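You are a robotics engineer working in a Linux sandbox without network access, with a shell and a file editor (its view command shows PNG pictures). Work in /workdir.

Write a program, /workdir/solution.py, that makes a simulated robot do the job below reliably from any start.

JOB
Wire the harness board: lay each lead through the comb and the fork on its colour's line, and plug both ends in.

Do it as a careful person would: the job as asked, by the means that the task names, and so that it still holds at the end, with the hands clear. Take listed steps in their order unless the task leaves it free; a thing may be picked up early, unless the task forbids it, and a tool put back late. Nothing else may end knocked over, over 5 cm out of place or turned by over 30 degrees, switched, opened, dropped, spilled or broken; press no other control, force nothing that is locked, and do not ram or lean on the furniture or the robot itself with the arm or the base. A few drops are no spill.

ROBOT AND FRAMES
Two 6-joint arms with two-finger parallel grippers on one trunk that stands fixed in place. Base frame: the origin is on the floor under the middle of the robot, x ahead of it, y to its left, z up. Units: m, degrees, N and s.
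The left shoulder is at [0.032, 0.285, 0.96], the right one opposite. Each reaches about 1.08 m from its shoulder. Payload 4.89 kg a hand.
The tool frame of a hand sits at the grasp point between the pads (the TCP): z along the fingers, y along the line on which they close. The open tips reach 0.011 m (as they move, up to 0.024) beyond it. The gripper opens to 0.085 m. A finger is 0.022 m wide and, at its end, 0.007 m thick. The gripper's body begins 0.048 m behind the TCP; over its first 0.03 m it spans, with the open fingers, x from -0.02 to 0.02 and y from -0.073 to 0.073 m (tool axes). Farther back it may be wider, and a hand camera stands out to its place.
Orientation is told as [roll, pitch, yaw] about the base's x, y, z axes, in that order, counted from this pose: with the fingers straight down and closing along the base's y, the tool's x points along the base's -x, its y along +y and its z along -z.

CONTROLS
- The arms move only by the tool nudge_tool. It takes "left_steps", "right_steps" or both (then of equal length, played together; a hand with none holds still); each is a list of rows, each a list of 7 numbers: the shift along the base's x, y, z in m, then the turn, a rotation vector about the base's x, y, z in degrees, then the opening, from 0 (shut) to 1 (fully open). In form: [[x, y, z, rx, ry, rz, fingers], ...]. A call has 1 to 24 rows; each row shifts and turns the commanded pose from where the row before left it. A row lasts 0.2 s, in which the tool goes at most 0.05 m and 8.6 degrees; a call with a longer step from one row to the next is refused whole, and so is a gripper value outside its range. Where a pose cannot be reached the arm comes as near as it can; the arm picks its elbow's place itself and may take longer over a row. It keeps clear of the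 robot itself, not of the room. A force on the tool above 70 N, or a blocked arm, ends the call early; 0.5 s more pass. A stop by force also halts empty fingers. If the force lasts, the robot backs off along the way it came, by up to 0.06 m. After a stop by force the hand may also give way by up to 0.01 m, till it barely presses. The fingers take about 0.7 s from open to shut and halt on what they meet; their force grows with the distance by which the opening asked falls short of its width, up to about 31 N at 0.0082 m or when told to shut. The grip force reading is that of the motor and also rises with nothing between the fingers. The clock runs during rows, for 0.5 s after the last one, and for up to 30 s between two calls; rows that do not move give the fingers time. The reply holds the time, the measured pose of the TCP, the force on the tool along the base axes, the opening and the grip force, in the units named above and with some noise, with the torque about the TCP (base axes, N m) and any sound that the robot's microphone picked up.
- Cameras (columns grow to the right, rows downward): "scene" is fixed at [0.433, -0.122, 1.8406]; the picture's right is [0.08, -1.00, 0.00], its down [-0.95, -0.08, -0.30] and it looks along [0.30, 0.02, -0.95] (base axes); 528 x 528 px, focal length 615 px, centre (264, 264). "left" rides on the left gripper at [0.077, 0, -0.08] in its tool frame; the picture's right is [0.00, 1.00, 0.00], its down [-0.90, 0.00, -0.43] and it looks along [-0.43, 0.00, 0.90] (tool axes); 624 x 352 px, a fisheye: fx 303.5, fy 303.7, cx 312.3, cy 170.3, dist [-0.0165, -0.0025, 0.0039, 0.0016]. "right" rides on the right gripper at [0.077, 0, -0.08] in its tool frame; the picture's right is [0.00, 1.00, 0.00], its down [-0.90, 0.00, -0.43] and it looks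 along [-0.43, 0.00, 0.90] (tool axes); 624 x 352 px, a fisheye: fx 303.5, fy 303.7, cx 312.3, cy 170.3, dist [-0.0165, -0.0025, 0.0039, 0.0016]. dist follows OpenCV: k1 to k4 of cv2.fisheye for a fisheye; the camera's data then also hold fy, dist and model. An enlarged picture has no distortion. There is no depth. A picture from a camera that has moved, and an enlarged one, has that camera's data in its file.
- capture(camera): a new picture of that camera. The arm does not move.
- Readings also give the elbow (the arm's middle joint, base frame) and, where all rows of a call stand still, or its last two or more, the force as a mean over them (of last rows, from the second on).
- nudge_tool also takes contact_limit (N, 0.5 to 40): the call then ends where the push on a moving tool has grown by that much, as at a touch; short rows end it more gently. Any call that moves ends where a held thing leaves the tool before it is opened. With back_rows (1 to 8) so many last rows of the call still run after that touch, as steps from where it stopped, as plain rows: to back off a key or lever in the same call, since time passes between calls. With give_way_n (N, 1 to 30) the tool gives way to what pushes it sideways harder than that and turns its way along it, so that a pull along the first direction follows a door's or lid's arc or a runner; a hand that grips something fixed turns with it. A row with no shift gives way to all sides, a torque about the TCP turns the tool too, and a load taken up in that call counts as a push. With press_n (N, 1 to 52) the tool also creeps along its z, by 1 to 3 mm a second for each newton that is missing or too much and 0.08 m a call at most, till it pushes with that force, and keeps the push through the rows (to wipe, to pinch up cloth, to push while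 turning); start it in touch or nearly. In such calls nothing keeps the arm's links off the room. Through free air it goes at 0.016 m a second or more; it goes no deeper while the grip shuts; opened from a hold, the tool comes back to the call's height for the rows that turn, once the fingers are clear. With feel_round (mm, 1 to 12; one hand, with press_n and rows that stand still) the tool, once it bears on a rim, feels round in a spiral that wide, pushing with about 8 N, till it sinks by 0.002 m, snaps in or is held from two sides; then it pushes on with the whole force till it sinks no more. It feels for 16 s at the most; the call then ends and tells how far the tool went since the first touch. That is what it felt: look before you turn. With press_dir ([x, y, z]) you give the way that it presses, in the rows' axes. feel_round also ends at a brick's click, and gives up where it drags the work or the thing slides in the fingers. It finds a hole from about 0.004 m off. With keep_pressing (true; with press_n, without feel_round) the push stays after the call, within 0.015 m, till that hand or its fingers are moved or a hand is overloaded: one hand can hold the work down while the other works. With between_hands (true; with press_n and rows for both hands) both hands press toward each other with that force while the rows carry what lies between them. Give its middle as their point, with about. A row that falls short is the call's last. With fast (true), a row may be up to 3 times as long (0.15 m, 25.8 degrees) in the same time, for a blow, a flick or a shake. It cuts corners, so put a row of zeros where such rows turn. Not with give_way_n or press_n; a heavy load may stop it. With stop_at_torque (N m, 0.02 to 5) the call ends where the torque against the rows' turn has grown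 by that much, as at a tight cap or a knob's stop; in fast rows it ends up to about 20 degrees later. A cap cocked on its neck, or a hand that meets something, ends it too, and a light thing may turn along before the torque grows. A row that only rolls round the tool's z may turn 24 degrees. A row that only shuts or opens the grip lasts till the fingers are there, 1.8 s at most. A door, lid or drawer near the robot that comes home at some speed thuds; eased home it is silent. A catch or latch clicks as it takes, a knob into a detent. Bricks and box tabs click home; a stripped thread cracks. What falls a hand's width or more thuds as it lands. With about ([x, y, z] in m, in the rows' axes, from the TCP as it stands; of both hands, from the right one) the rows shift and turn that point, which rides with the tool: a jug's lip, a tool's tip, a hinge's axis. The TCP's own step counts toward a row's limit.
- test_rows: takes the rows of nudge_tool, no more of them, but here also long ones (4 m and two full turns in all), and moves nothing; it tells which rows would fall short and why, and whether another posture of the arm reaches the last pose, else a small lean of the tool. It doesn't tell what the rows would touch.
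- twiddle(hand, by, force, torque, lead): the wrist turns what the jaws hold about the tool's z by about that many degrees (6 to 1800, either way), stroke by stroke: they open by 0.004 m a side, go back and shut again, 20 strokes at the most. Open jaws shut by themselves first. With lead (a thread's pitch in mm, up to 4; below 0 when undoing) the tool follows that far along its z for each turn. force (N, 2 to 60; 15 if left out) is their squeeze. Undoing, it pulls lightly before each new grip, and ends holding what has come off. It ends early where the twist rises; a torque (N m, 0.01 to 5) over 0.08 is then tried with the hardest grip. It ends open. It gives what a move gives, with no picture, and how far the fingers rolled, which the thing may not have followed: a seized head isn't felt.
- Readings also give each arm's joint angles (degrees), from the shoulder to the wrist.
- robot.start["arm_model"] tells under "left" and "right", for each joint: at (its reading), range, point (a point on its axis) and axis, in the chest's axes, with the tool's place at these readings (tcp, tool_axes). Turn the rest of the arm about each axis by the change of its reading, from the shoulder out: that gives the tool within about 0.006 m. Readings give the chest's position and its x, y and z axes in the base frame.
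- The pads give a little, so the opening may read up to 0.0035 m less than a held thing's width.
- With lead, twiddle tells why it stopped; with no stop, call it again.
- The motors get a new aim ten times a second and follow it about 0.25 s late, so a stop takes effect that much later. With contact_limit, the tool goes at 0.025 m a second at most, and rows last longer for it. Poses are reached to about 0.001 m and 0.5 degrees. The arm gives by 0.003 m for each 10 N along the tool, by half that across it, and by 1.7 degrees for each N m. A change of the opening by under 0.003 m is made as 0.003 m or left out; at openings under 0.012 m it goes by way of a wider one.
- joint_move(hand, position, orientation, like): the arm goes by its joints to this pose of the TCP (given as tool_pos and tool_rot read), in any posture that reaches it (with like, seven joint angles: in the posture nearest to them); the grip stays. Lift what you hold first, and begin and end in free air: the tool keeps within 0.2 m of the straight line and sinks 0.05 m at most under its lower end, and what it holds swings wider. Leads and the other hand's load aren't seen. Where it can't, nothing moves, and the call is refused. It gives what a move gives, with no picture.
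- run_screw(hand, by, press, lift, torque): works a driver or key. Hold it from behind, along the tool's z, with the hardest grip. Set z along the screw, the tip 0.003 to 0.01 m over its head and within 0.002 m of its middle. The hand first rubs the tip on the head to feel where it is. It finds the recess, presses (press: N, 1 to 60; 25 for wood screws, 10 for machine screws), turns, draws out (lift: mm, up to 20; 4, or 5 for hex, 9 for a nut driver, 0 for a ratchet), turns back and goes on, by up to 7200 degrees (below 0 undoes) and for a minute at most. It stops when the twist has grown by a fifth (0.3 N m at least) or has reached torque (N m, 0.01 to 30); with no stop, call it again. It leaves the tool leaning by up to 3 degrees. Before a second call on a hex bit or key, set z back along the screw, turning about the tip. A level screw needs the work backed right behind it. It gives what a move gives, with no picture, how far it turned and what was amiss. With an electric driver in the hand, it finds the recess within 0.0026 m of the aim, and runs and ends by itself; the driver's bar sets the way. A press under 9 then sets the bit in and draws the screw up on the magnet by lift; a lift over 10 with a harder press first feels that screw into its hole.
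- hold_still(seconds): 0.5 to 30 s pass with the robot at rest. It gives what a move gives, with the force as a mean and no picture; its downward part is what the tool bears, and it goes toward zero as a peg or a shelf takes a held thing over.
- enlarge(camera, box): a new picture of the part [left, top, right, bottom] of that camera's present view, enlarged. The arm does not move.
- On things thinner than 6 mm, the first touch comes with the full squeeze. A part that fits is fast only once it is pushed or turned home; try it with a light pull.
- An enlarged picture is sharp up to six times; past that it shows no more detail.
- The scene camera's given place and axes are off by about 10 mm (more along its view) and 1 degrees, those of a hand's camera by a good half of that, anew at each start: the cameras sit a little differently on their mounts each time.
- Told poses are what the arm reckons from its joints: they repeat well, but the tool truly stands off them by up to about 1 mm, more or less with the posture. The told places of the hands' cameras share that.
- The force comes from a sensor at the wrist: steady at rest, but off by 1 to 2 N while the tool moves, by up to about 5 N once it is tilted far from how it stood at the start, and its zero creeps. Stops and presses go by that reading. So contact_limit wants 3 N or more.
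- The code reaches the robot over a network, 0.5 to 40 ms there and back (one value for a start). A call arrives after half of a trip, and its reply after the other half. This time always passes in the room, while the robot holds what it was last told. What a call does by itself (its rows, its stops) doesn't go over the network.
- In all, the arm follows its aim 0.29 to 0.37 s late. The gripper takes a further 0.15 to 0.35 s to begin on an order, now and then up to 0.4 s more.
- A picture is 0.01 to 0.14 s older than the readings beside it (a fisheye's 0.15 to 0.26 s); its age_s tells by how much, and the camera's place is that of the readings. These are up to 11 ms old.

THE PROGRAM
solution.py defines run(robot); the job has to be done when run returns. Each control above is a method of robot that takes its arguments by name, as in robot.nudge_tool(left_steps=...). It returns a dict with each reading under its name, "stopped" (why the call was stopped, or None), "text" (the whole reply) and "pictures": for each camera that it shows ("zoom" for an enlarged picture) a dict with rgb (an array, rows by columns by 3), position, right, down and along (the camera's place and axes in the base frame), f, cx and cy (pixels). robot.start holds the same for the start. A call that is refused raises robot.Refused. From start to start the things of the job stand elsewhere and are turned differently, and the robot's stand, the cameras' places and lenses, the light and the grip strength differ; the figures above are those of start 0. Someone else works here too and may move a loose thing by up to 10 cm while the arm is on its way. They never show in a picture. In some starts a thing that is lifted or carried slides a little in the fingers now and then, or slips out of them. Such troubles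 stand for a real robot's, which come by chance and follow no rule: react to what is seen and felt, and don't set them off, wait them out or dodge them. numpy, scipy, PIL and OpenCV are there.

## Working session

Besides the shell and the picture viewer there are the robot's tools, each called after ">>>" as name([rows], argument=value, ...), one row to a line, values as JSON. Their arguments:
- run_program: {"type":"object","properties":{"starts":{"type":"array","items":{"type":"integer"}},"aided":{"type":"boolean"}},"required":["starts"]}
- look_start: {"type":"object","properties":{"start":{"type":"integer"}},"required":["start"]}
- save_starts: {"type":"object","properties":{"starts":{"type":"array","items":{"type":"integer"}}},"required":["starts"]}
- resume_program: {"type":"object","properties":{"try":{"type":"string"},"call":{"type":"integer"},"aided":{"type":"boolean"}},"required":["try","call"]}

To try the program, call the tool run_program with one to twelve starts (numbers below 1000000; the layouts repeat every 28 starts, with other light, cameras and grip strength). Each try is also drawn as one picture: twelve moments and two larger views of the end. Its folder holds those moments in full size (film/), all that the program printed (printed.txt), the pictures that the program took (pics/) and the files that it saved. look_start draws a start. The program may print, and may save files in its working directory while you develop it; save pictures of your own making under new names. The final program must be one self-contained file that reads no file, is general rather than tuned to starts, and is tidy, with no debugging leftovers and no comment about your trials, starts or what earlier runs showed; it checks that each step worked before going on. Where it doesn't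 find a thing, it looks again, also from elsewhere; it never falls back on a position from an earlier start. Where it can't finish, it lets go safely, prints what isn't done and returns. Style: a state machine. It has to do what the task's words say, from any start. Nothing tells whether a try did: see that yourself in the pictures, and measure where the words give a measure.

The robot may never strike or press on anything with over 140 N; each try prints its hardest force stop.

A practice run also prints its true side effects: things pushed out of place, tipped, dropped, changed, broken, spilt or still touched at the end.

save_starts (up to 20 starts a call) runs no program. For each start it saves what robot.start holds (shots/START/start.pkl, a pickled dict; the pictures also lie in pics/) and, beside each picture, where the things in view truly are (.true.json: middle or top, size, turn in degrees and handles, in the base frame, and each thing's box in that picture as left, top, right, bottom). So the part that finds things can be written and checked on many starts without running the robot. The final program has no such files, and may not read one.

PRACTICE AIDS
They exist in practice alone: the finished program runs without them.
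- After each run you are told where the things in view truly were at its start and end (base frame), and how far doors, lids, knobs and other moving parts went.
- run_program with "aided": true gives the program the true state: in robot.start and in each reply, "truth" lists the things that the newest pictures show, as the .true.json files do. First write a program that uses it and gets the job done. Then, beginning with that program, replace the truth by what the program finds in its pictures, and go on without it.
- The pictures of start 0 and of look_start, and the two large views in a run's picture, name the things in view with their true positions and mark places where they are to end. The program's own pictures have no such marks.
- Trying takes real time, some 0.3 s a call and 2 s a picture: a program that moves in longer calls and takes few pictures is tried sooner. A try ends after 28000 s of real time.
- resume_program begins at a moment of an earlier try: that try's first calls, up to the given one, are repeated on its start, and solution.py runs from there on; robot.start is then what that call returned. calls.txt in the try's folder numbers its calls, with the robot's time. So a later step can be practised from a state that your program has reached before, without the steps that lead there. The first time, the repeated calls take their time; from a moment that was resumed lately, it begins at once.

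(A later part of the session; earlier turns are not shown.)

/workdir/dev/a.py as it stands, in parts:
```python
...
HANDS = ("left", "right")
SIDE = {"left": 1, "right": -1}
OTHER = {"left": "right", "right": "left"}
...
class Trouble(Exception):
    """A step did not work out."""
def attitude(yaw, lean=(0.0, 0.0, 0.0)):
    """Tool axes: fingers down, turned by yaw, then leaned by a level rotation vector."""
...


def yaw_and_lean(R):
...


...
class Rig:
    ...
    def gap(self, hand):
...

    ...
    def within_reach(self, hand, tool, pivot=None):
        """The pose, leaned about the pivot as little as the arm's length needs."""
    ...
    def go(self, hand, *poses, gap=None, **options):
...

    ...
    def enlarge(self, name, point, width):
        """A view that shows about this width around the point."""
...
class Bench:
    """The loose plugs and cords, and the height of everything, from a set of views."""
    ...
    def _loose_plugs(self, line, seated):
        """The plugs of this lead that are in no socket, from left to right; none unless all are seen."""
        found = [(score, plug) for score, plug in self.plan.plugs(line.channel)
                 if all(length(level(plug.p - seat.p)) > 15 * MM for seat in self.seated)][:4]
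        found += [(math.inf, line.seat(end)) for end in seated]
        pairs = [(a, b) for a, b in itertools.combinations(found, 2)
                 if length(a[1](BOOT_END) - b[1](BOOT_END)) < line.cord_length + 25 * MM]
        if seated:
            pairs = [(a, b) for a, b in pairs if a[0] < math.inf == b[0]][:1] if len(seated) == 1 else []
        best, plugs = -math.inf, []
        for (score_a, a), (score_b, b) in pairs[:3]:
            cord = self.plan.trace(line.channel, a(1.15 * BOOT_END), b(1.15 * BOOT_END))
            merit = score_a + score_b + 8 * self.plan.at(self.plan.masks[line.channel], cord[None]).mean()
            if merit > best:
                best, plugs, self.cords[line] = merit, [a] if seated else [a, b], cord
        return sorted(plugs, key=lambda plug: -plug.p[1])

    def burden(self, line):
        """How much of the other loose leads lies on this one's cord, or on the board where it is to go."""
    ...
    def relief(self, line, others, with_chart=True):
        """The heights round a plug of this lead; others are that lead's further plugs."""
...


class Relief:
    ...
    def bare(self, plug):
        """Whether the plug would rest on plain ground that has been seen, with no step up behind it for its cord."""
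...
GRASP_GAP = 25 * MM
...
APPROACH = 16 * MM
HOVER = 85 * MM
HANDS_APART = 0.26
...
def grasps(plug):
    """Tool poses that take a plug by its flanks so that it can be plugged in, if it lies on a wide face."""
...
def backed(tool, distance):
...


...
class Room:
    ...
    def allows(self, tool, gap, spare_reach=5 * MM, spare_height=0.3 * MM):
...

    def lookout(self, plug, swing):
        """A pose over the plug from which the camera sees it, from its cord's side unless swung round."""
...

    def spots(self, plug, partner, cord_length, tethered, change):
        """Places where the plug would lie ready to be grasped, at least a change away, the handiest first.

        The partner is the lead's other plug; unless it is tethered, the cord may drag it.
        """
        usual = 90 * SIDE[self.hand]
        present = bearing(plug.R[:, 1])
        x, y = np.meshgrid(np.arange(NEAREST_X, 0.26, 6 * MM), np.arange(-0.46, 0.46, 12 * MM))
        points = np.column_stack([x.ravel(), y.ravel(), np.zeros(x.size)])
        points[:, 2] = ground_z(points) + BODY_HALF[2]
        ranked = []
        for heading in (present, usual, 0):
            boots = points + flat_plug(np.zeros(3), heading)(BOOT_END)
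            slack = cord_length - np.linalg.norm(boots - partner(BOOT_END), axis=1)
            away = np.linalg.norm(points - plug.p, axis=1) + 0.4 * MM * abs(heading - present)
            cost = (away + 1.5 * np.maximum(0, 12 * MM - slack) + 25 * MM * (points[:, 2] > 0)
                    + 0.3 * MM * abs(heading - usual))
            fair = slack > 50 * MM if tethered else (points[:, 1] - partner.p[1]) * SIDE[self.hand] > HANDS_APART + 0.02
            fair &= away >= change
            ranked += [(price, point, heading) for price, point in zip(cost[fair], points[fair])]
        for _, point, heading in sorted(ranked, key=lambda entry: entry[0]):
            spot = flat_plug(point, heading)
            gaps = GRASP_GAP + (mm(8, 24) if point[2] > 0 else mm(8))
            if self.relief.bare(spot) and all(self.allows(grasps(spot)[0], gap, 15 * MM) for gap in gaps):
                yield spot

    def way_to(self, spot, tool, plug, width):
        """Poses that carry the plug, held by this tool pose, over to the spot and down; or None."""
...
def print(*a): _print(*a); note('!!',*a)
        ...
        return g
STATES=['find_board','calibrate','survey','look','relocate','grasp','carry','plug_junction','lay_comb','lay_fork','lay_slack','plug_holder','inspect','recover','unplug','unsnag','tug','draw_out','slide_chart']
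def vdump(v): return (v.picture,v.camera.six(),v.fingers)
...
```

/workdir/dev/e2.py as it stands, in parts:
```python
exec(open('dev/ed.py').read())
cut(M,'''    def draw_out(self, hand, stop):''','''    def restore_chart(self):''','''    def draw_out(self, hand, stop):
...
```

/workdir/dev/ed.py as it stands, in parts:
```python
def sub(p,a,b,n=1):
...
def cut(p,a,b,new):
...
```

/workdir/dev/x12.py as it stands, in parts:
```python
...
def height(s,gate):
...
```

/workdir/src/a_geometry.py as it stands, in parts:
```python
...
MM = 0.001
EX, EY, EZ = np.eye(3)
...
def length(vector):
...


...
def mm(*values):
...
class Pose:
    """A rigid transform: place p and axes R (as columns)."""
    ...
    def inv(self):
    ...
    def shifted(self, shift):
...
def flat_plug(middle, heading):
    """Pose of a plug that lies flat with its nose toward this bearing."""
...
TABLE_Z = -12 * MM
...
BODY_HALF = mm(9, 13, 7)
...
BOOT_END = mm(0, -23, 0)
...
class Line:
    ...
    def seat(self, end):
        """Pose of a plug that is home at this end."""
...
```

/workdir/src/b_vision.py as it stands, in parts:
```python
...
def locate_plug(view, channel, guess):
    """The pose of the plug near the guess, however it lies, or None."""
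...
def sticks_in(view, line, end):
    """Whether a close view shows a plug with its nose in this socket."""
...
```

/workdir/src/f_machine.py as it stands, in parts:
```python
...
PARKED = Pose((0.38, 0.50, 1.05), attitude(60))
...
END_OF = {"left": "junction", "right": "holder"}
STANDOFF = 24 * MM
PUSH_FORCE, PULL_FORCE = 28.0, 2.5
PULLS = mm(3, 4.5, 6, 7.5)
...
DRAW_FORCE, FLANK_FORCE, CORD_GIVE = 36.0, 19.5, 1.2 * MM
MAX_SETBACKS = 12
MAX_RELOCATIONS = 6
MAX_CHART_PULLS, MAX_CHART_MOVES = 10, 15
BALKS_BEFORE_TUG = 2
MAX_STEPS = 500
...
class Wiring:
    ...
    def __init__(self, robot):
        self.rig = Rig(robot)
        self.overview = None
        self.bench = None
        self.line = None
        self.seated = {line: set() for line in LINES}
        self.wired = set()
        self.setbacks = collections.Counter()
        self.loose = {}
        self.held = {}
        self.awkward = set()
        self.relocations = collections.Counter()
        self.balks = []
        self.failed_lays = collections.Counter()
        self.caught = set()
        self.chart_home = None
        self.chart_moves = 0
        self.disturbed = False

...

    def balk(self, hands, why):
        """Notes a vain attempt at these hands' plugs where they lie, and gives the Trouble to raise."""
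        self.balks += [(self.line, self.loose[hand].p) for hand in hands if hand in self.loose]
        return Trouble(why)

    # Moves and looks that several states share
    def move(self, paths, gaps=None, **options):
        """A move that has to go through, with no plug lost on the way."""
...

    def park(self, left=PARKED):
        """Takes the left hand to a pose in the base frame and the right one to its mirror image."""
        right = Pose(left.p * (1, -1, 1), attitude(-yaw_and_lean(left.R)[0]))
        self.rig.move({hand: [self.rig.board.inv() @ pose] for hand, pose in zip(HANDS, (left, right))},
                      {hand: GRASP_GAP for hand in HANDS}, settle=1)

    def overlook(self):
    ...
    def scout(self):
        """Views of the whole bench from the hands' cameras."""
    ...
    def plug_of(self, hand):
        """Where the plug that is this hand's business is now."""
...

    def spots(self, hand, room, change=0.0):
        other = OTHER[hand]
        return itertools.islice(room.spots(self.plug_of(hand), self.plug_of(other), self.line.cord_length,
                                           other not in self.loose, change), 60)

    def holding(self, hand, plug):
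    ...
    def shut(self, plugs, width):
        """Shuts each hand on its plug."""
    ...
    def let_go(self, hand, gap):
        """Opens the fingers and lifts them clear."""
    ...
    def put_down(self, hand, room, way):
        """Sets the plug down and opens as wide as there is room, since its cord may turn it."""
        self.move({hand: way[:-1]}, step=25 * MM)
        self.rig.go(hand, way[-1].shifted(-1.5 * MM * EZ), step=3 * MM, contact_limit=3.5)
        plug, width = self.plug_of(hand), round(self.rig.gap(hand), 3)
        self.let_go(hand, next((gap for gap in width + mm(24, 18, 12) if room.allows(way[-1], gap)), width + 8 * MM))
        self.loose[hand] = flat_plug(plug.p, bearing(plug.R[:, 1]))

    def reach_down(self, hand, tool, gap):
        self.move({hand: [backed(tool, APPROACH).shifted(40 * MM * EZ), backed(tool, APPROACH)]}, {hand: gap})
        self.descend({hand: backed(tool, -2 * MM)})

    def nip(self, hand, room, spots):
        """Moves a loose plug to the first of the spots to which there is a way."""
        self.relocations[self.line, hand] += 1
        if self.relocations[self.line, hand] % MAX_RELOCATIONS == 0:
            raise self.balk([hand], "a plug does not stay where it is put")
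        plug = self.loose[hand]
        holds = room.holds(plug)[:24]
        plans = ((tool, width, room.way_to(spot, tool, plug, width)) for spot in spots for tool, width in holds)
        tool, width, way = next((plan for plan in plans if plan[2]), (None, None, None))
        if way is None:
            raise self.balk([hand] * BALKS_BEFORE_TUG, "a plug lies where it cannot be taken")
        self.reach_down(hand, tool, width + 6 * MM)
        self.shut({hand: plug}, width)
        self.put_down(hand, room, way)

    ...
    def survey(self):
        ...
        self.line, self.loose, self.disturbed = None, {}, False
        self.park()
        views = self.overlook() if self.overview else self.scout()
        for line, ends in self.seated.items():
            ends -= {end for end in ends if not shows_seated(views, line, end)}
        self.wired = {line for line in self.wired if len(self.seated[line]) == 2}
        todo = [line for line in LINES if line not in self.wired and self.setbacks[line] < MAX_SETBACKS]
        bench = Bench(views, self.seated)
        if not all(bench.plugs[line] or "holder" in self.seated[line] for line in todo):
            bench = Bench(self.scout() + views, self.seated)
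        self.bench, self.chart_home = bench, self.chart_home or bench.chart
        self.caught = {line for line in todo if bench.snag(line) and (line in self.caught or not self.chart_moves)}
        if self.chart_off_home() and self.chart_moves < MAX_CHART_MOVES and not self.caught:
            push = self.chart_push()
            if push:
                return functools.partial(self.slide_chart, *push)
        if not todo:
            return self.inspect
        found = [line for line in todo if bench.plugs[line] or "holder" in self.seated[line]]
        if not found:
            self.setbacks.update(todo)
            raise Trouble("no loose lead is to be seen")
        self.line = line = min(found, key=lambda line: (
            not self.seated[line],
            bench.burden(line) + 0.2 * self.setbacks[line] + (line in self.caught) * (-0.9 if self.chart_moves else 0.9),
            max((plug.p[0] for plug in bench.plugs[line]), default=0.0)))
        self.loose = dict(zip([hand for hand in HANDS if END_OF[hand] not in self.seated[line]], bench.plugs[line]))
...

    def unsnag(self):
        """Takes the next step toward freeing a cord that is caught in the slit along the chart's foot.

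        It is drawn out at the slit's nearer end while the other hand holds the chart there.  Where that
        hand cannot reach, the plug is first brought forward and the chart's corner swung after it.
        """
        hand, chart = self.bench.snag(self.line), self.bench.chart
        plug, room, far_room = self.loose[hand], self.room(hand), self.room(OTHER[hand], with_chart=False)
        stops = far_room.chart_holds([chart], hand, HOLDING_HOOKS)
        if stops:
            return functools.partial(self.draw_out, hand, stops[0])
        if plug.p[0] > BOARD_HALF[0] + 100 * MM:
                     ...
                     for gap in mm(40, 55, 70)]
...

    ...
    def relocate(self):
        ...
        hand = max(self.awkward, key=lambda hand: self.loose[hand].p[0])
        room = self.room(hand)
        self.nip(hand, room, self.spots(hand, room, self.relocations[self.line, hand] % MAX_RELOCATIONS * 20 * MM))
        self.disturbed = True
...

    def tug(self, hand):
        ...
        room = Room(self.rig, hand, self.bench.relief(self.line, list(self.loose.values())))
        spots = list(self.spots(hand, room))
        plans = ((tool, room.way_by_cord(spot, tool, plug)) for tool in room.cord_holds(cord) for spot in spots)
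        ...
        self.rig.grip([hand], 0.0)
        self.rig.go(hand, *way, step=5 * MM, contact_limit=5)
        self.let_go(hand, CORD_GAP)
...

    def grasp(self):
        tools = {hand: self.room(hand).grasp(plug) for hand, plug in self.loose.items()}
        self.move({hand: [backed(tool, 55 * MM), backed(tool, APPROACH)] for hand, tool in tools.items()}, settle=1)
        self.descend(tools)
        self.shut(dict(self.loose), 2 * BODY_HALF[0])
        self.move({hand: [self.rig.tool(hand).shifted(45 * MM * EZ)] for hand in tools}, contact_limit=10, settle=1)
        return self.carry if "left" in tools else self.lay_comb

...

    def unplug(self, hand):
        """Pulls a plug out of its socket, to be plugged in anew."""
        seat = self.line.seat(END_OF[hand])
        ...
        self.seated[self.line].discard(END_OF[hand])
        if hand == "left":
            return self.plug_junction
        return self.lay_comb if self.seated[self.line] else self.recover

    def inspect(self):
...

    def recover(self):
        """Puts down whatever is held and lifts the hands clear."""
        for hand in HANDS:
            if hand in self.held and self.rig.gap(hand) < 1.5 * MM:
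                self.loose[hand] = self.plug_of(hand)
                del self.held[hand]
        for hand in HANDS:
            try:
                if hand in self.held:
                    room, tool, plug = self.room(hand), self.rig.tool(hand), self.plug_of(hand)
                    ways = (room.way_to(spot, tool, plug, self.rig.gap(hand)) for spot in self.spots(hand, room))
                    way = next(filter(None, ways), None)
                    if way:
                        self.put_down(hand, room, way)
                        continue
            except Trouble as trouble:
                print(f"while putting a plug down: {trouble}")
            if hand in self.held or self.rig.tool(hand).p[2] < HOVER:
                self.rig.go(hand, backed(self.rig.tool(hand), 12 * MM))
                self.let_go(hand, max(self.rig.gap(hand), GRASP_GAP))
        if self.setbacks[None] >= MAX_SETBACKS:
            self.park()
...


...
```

View /workdir/view/a.png

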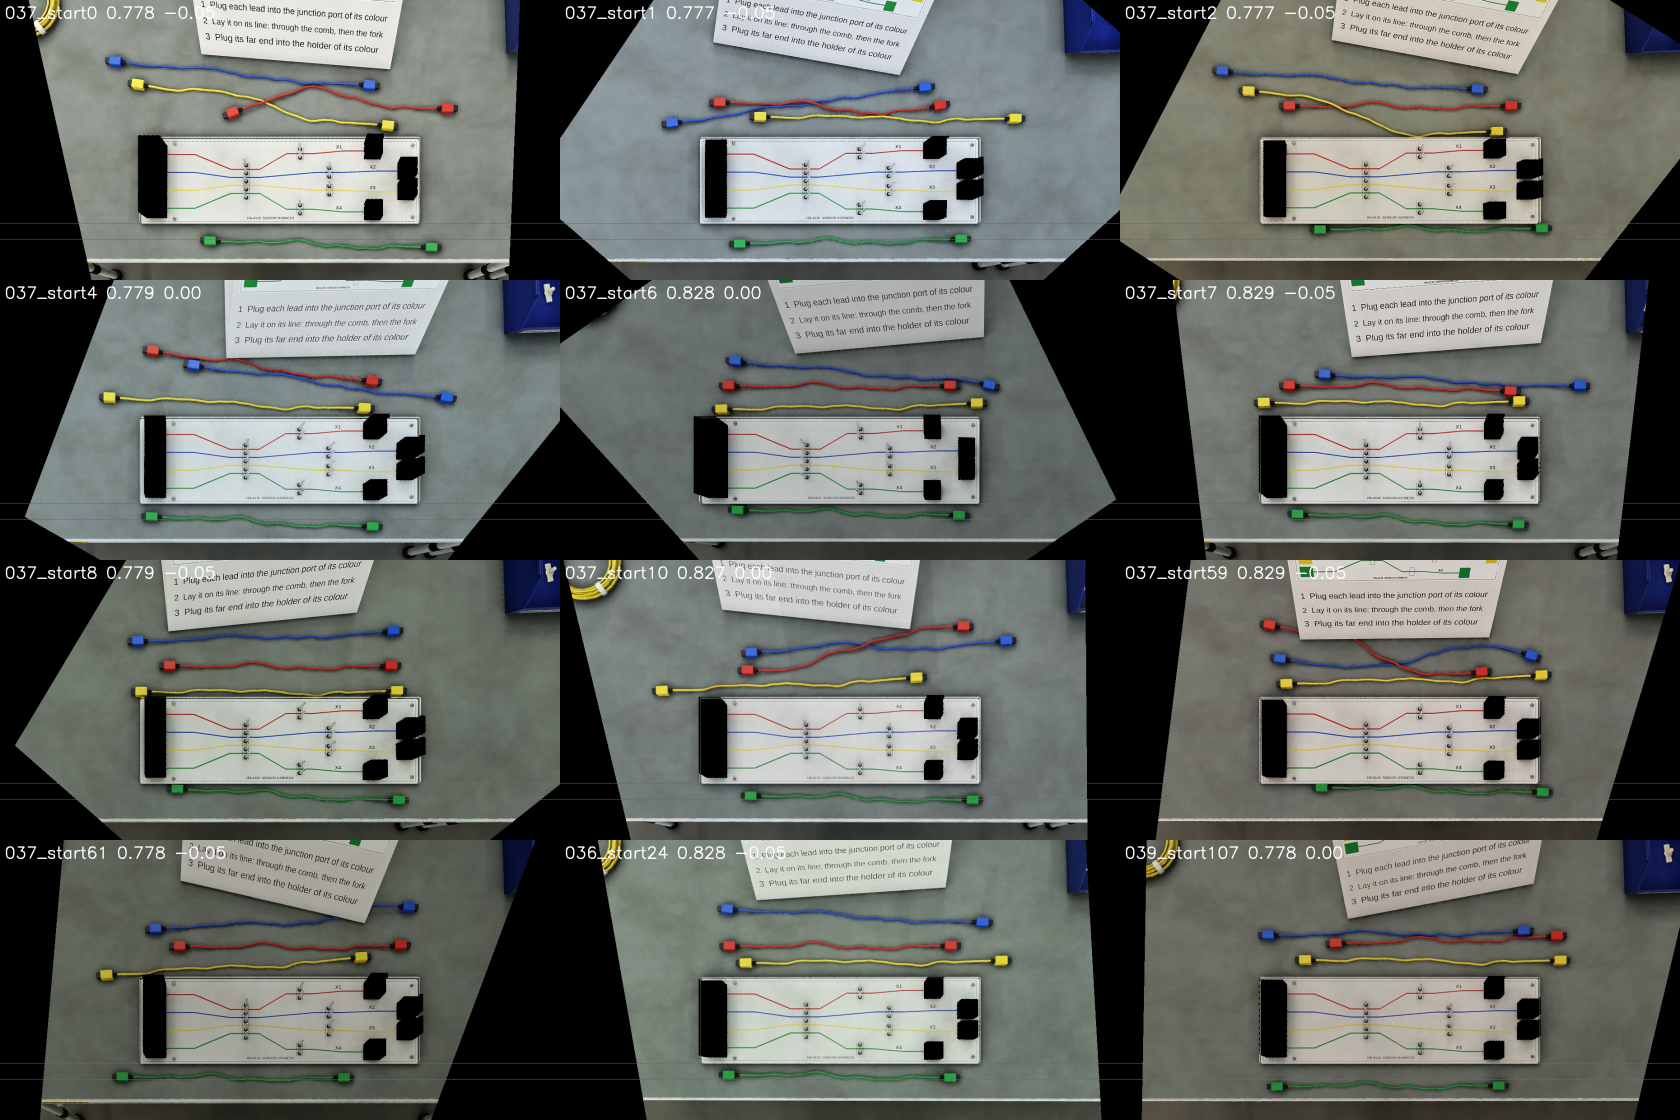

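```bash
cd /workdir && python3 - <<'EOF'
exec(open('dev/ed.py').read())
# bench: a single plug counts too
sub(B,'''"""The plugs of this lead that are in no socket, from left to right; none unless all are seen."""''','''"""The plugs of this lead that are seen in no socket, from left to right."""''')
sub(B,'''        best, plugs = -math.inf, []
''','''        best, plugs = -math.inf, [] if seated else [plug for _, plug in found[:1]]
''')
sub(M,'''MAX_RELOCATIONS = 6
''','''MAX_RELOCATIONS = 4
''')
sub(M,"BALKS_BEFORE_TUG","MAX_BALKS",0)
sub(M,'''MAX_SETBACKS = 12''','''FRONT_X, LANDING = -128 * MM, mm(-45, 410, 0)
MAX_SETBACKS = 12''')
sub(M,'''        self.wired = set()
''','''        self.lifted = set()
        self.wired = set()
''')
sub(M,'''    def balk(self, hands, why):
        """Notes a vain attempt at these hands' plugs where they lie, and gives the Trouble to raise."""
        self.balks += [(self.line, self.loose[hand].p) for hand in hands if hand in self.loose]
        return Trouble(why)
''','''    def balk(self, hands, why, count=1):
        """Notes vain attempts at these hands' plugs where they lie, and gives the Trouble to raise."""
        self.balks += count * [(self.line, self.loose[hand].p) for hand in hands if hand in self.loose]
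        return Trouble(why)

    def at_hand(self, hand):
        """Whether this hand's plug is in its socket, or lies in sight where it has not defied the fingers."""
        if hand not in self.loose:
            return END_OF[hand] in self.seated[self.line]
        return sum(line is self.line and length(place - self.loose[hand].p) < 25 * MM
                   for line, place in self.balks) < MAX_BALKS
''')
sub(M,'''self.balk([hand] * MAX_BALKS, "a plug lies where it cannot be taken")''','''self.balk([hand], "a plug lies where it cannot be taken", MAX_BALKS)''',0)
sub(M,'''self.balk([hand], "a plug does not stay where it is put")''','''self.balk([hand], "a plug does not stay where it is put", MAX_BALKS)''')
sub(M,'''    def park(self, left=PARKED):
        """Takes the left hand to a pose in the base frame and the right one to its mirror image."""
        right = Pose(left.p * (1, -1, 1), attitude(-yaw_and_lean(left.R)[0]))
        self.rig.move({hand: [self.rig.board.inv() @ pose] for hand, pose in zip(HANDS, (left, right))},
                      {hand: GRASP_GAP for hand in HANDS}, settle=1)
''','''    def park(self, left=PARKED):
        """Takes the left hand to a pose in the base frame and the right one to its mirror image, if they are empty."""
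        right = Pose(left.p * (1, -1, 1), attitude(-yaw_and_lean(left.R)[0]))
        paths = {hand: [self.rig.board.inv() @ pose] for hand, pose in zip(HANDS, (left, right)) if hand not in self.held}
        self.rig.move(paths, {hand: GRASP_GAP for hand in paths}, settle=1)
''')
sub(M,'''    def spots(self, hand, room, change=0.0):
        other = OTHER[hand]
        return itertools.islice(room.spots(self.plug_of(hand), self.plug_of(other), self.line.cord_length,
                                           other not in self.loose, change), 60)
''','''    def spots(self, hand, room, near, change=0.0):
        return room.spots(near, self.plug_of(OTHER[hand]), self.line.cord_length, bool(self.seated[self.line]), change)
''')
sub(H,'''        for _, point, heading in sorted(ranked, key=lambda entry: entry[0]):
            spot = flat_plug(point, heading)
            gaps = GRASP_GAP + (mm(8, 24) if point[2] > 0 else mm(8))
            if self.relief.bare(spot) and all(self.allows(grasps(spot)[0], gap, 15 * MM) for gap in gaps):
                yield spot
''','''        spots = (flat_plug(point, heading) for _, point, heading in sorted(ranked, key=lambda entry: entry[0]))
        return itertools.islice(filter(self.suits, spots), 60)
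''')
sub(H,'''    def spots(self, plug''','''    def suits(self, spot):
        """Whether a plug could be let go of here and grasped again."""
        gaps = GRASP_GAP + (mm(8, 24) if spot.p[2] > 0 else mm(8))
        return self.relief.bare(spot) and all(self.allows(grasps(spot)[0], gap, 15 * MM) for gap in gaps)

    def spots(self, plug''')
sub(M,'''        self.move({hand: way[:-1]}, step=25 * MM)
        self.rig.go(hand, way[-1].shifted(-1.5''','''        self.move({hand: way[:-1]}, step=25 * MM, **({"contact_limit": TAUT_FORCE} if self.seated[self.line] else {}))
        self.rig.go(hand, way[-1].shifted(-1.5''')
sub(M,"PUSH_FORCE, PULL_FORCE = 28.0, 2.5","PUSH_FORCE, PULL_FORCE, TAUT_FORCE = 28.0, 2.5, 5.0")
sub(M,"self.rig.go(hand, *way, step=5 * MM, contact_limit=5)","self.rig.go(hand, *way, step=5 * MM, contact_limit=TAUT_FORCE)")
sub(M,'''self.spots(hand, room, self.relocations[self.line, hand] % MAX_RELOCATIONS * 20 * MM))''','''self.spots(hand, room, self.loose[hand], change))''')
sub(M,'''        room = self.room(hand)
        self.nip(''','''        room, change = self.room(hand), self.relocations[self.line, hand] % MAX_RELOCATIONS * 20 * MM
        self.nip(''')
sub(M,"spots = list(self.spots(hand, room))","spots = list(self.spots(hand, room, plug))")
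# survey
cut(M,'''        if not all(bench.plugs[line] or "holder"''','''            bench = Bench(self.scout()''','''        if any(len(bench.plugs[line]) + len(self.seated[line]) < 2 for line in todo):
''')
cut(M,'''        found = [line for line in todo if bench.plugs''','''    def unsnag(self):''','''        found = [line for line in todo if bench.plugs[line] or self.seated[line]]
        if not found:
            self.setbacks.update(todo)
            raise Trouble("no loose lead is to be seen")
        self.line = min(found, key=lambda line: (
            line not in self.lifted,
            bench.burden(line) + 0.2 * self.setbacks[line] + (line in self.caught) * (-0.9 if self.chart_moves else 0.9),
            max((plug.p[0] for plug in bench.plugs[line]), default=0.0)))
        return self.choose

    def choose(self):
        """Decides how to get hold of the lead."""
        plugs, seated = self.bench.plugs[self.line], self.seated[self.line]
        if "holder" in seated:
            return functools.partial(self.unplug, "right", self.lay_comb if "junction" in seated else self.recover)
        self.loose = dict(zip(HANDS if len(plugs) == 2 else ["right" if seated or plugs[0].p[1] < 0 else "left"], plugs))
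        handy = [hand for hand in HANDS if self.at_hand(hand)]
        snag = self.line in self.caught and self.bench.snag(self.line)
        if len(handy) == 2:
            return functools.partial(self.look, [snag], self.unsnag) if snag in self.loose else self.look
        if seated:
            return functools.partial(self.unplug, "left", self.lay_out)
        if handy and not snag:
            return functools.partial(self.look, handy, functools.partial(self.fetch, *handy))
        if len(plugs) < 2:
            raise Trouble("a plug is not to be seen")
        return functools.partial(self.tug, next(hand for hand in HANDS if hand not in handy))

    def look(self, hands=None, then=None):
        """Hovers over the lead's loose plugs and measures them closely."""
        hands = hands or list(self.loose)
        crowded = len(hands) == 2 and self.loose["left"].p[1] - self.loose["right"].p[1] < HANDS_APART
        if crowded:
            hands = ["left" if self.loose["left"].p[1] + self.loose["right"].p[1] > 0 else "right"]
        rooms = {hand: self.room(hand) for hand in hands}
        unseen = list(hands)
        for swing in (0, 40, -40):
            self.move({hand: [rooms[hand].lookout(self.loose[hand], swing)] for hand in unseen},
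                      {hand: GRASP_GAP for hand in unseen}, settle=2)
            for hand in list(unseen):
                guess = self.loose[hand]
                view = self.rig.enlarge(hand, guess.p, 0.09)
                if length(guess.p - self.line.seat(END_OF[hand]).p) < 35 * MM and sticks_in(view, self.line, END_OF[hand]):
                    self.seated[self.line].add(END_OF[hand])
                    return functools.partial(self.unplug, hand, self.plug_junction) if hand == "left" else self.choose
                plug = locate_plug(view, self.line.channel, guess)
                if plug is not None and length(plug.p - guess.p) < 15 * MM:
                    unseen.remove(hand)
                elif self.disturbed:
                    return self.survey
                self.loose[hand] = plug or guess
            if not unseen:
                self.awkward = {hand for hand in hands if crowded or rooms[hand].grasp(self.loose[hand]) is None}
                return then or (self.relocate if self.awkward else self.grasp)
        raise self.balk(unseen, "a plug is not where it was")

''')
sub(M,'''    def grasp(self):
''','''    def fetch(self, hand):
        """Picks the lead up by this hand's plug alone."""
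        plug = self.loose[hand]
        holds = self.room(hand).holds(plug)
        if not holds:
            raise self.balk([hand], "a plug lies where it cannot be taken", MAX_BALKS)
        tool, width = holds[0]
        self.reach_down(hand, tool, width + 6 * MM)
        self.shut({hand: plug}, width)
        return self.lay_out

    def lay_out(self):
        """Hoists the lead by the one plug in hand and lays it out afresh.

        The other plug is let down beyond the board's end; the held one goes in front of the board, for the other hand.
        """
        (hand, held), = self.held.items()
        side, cord_length = SIDE[hand], self.line.cord_length
        self.lifted.add(self.line)
        self.loose, self.balks = {}, []
        landing = flat_plug(LANDING * (1, side, 1) + TABLE_Z * EZ, 90 * side)
        over = flat_plug((FRONT_X, landing.p[1] - side * cord_length, HOVER), -90 * side)
        room = self.room(hand)
        ways = (room.way_to(spot, spot.shifted(HOVER * EZ) @ held.inv(), spot.shifted(HOVER * EZ), self.rig.gap(hand))
                for spot in self.room(OTHER[hand]).spots(over, landing, cord_length, False, 0.0))
        way = next(filter(None, ways), None)
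        if way is None:
            raise Trouble("there is no room to lay the lead out")

        def hanging(y, height):
            """The tool pose from which the other plug's nose hangs at this height."""
            bend = np.array([landing.p[0], y, height + cord_length + DANGLE])
            return self.rig.within_reach(hand, way[-1].shifted(bend - (way[-1] @ held)(2 * BOOT_END)), bend)

        self.park()
        self.move({hand: [backed(self.rig.tool(hand), APPROACH).shifted(40 * MM * EZ)]}, contact_limit=TAUT_FORCE)
        top, here = hanging(0.0, HOVER), self.rig.tool(hand)
        self.move({hand: [Pose(here.p + 0.2 * (top.p - here.p), top.R)]}, step=10 * MM)
        self.move({hand: [top]}, contact_limit=TAUT_FORCE)
        self.move({hand: [hanging(landing.p[1], HOVER)]}, step=15 * MM, settle=8)
        self.move({hand: [hanging(landing.p[1], TABLE_Z), hanging(landing.p[1] - side * 0.1, TABLE_Z - 0.07), way[2]]},
                  step=12 * MM)
        self.put_down(hand, room, way[2:])
        return self.survey

    def grasp(self):
''')
sub(M,"FRONT_X, LANDING = -128 * MM, mm(-45, 410, 0)","FRONT_X, LANDING, DANGLE = -128 * MM, mm(-45, 410, 0), 15 * MM")
sub(M,'''        self.shut(dict(self.loose), 2 * BODY_HALF[0])
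''','''        self.shut(dict(self.loose), 2 * BODY_HALF[0])
        self.lifted.add(self.line)
''')
sub(M,'''    def unplug(self, hand):
        """Pulls a plug out of its socket, to be plugged in anew."""''','''    def unplug(self, hand, then):
        """Pulls a plug out of its socket."""''')
sub(M,'''        if hand == "left":
            return self.plug_junction
        return self.lay_comb if self.seated[self.line] else self.recover
''','''        return then
''')
cut(M,'''    def recover(self):''','''        if self.setbacks[None]''','''    def recover(self):
        """Lifts the hands clear.  What is held is put down; a lead that hangs by one plug is laid out afresh."""
        emptied = [hand for hand in self.held if self.rig.gap(hand) < 1.5 * MM]
        for hand in emptied:
            self.loose[hand] = self.plug_of(hand)
            del self.held[hand]
        for hand in HANDS:
            try:
                if hand in self.held and not emptied:
                    self.set_aside(hand)
            except Trouble as trouble:
                print(f"while putting a plug down: {trouble}")
            if not emptied if hand in self.held else self.rig.tool(hand).p[2] < HOVER:
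                self.rig.go(hand, backed(self.rig.tool(hand), 12 * MM))
                self.let_go(hand, max(self.rig.gap(hand), GRASP_GAP))
        if self.held:
            return self.lay_out
''')
sub(M,'''    def reach_down(self''','''    def set_aside(self, hand):
        """Puts the held plug down: near at hand if its lead is plugged in, else in front of the board."""
        room, tool, plug = self.room(hand), self.rig.tool(hand), self.plug_of(hand)
        near = plug if self.seated[self.line] else Pose((FRONT_X, plug.p[1], 0.0), plug.R)
        ways = (room.way_to(spot, tool, plug, self.rig.gap(hand)) for spot in self.spots(hand, room, near))
        way = next(filter(None, ways), None)
        if way is None:
            raise Trouble("there is no room")
        self.put_down(hand, room, way)

    def reach_down(self''')
sub(D,"'slide_chart']","'slide_chart','fetch','lay_out']")
EOF
grep -n "other not in self.loose\|def run" src/f_machine.py; sed -n '/    def run(self)/,/^    def note/p' src/f_machine.py
```

```text
60:    def run(self):
757:def run(robot):
    def run(self):
        state = self.find_board
        for _ in range(MAX_STEPS):
            try:
                state = state()
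            except (Trouble, self.rig.robot.Refused) as trouble:
                self.note(trouble)
                state = self.recover
            if state is None:
                break
        else:
            self.recover()
            self.park()
        missing = [line.name for line in LINES if line not in self.wired]
        print("Not wired: " + ", ".join(missing) if missing else "All four leads are wired.")
        if self.chart_off_home():
            print("The wiring chart is not back in its place.")

    def note(self, setback):
```

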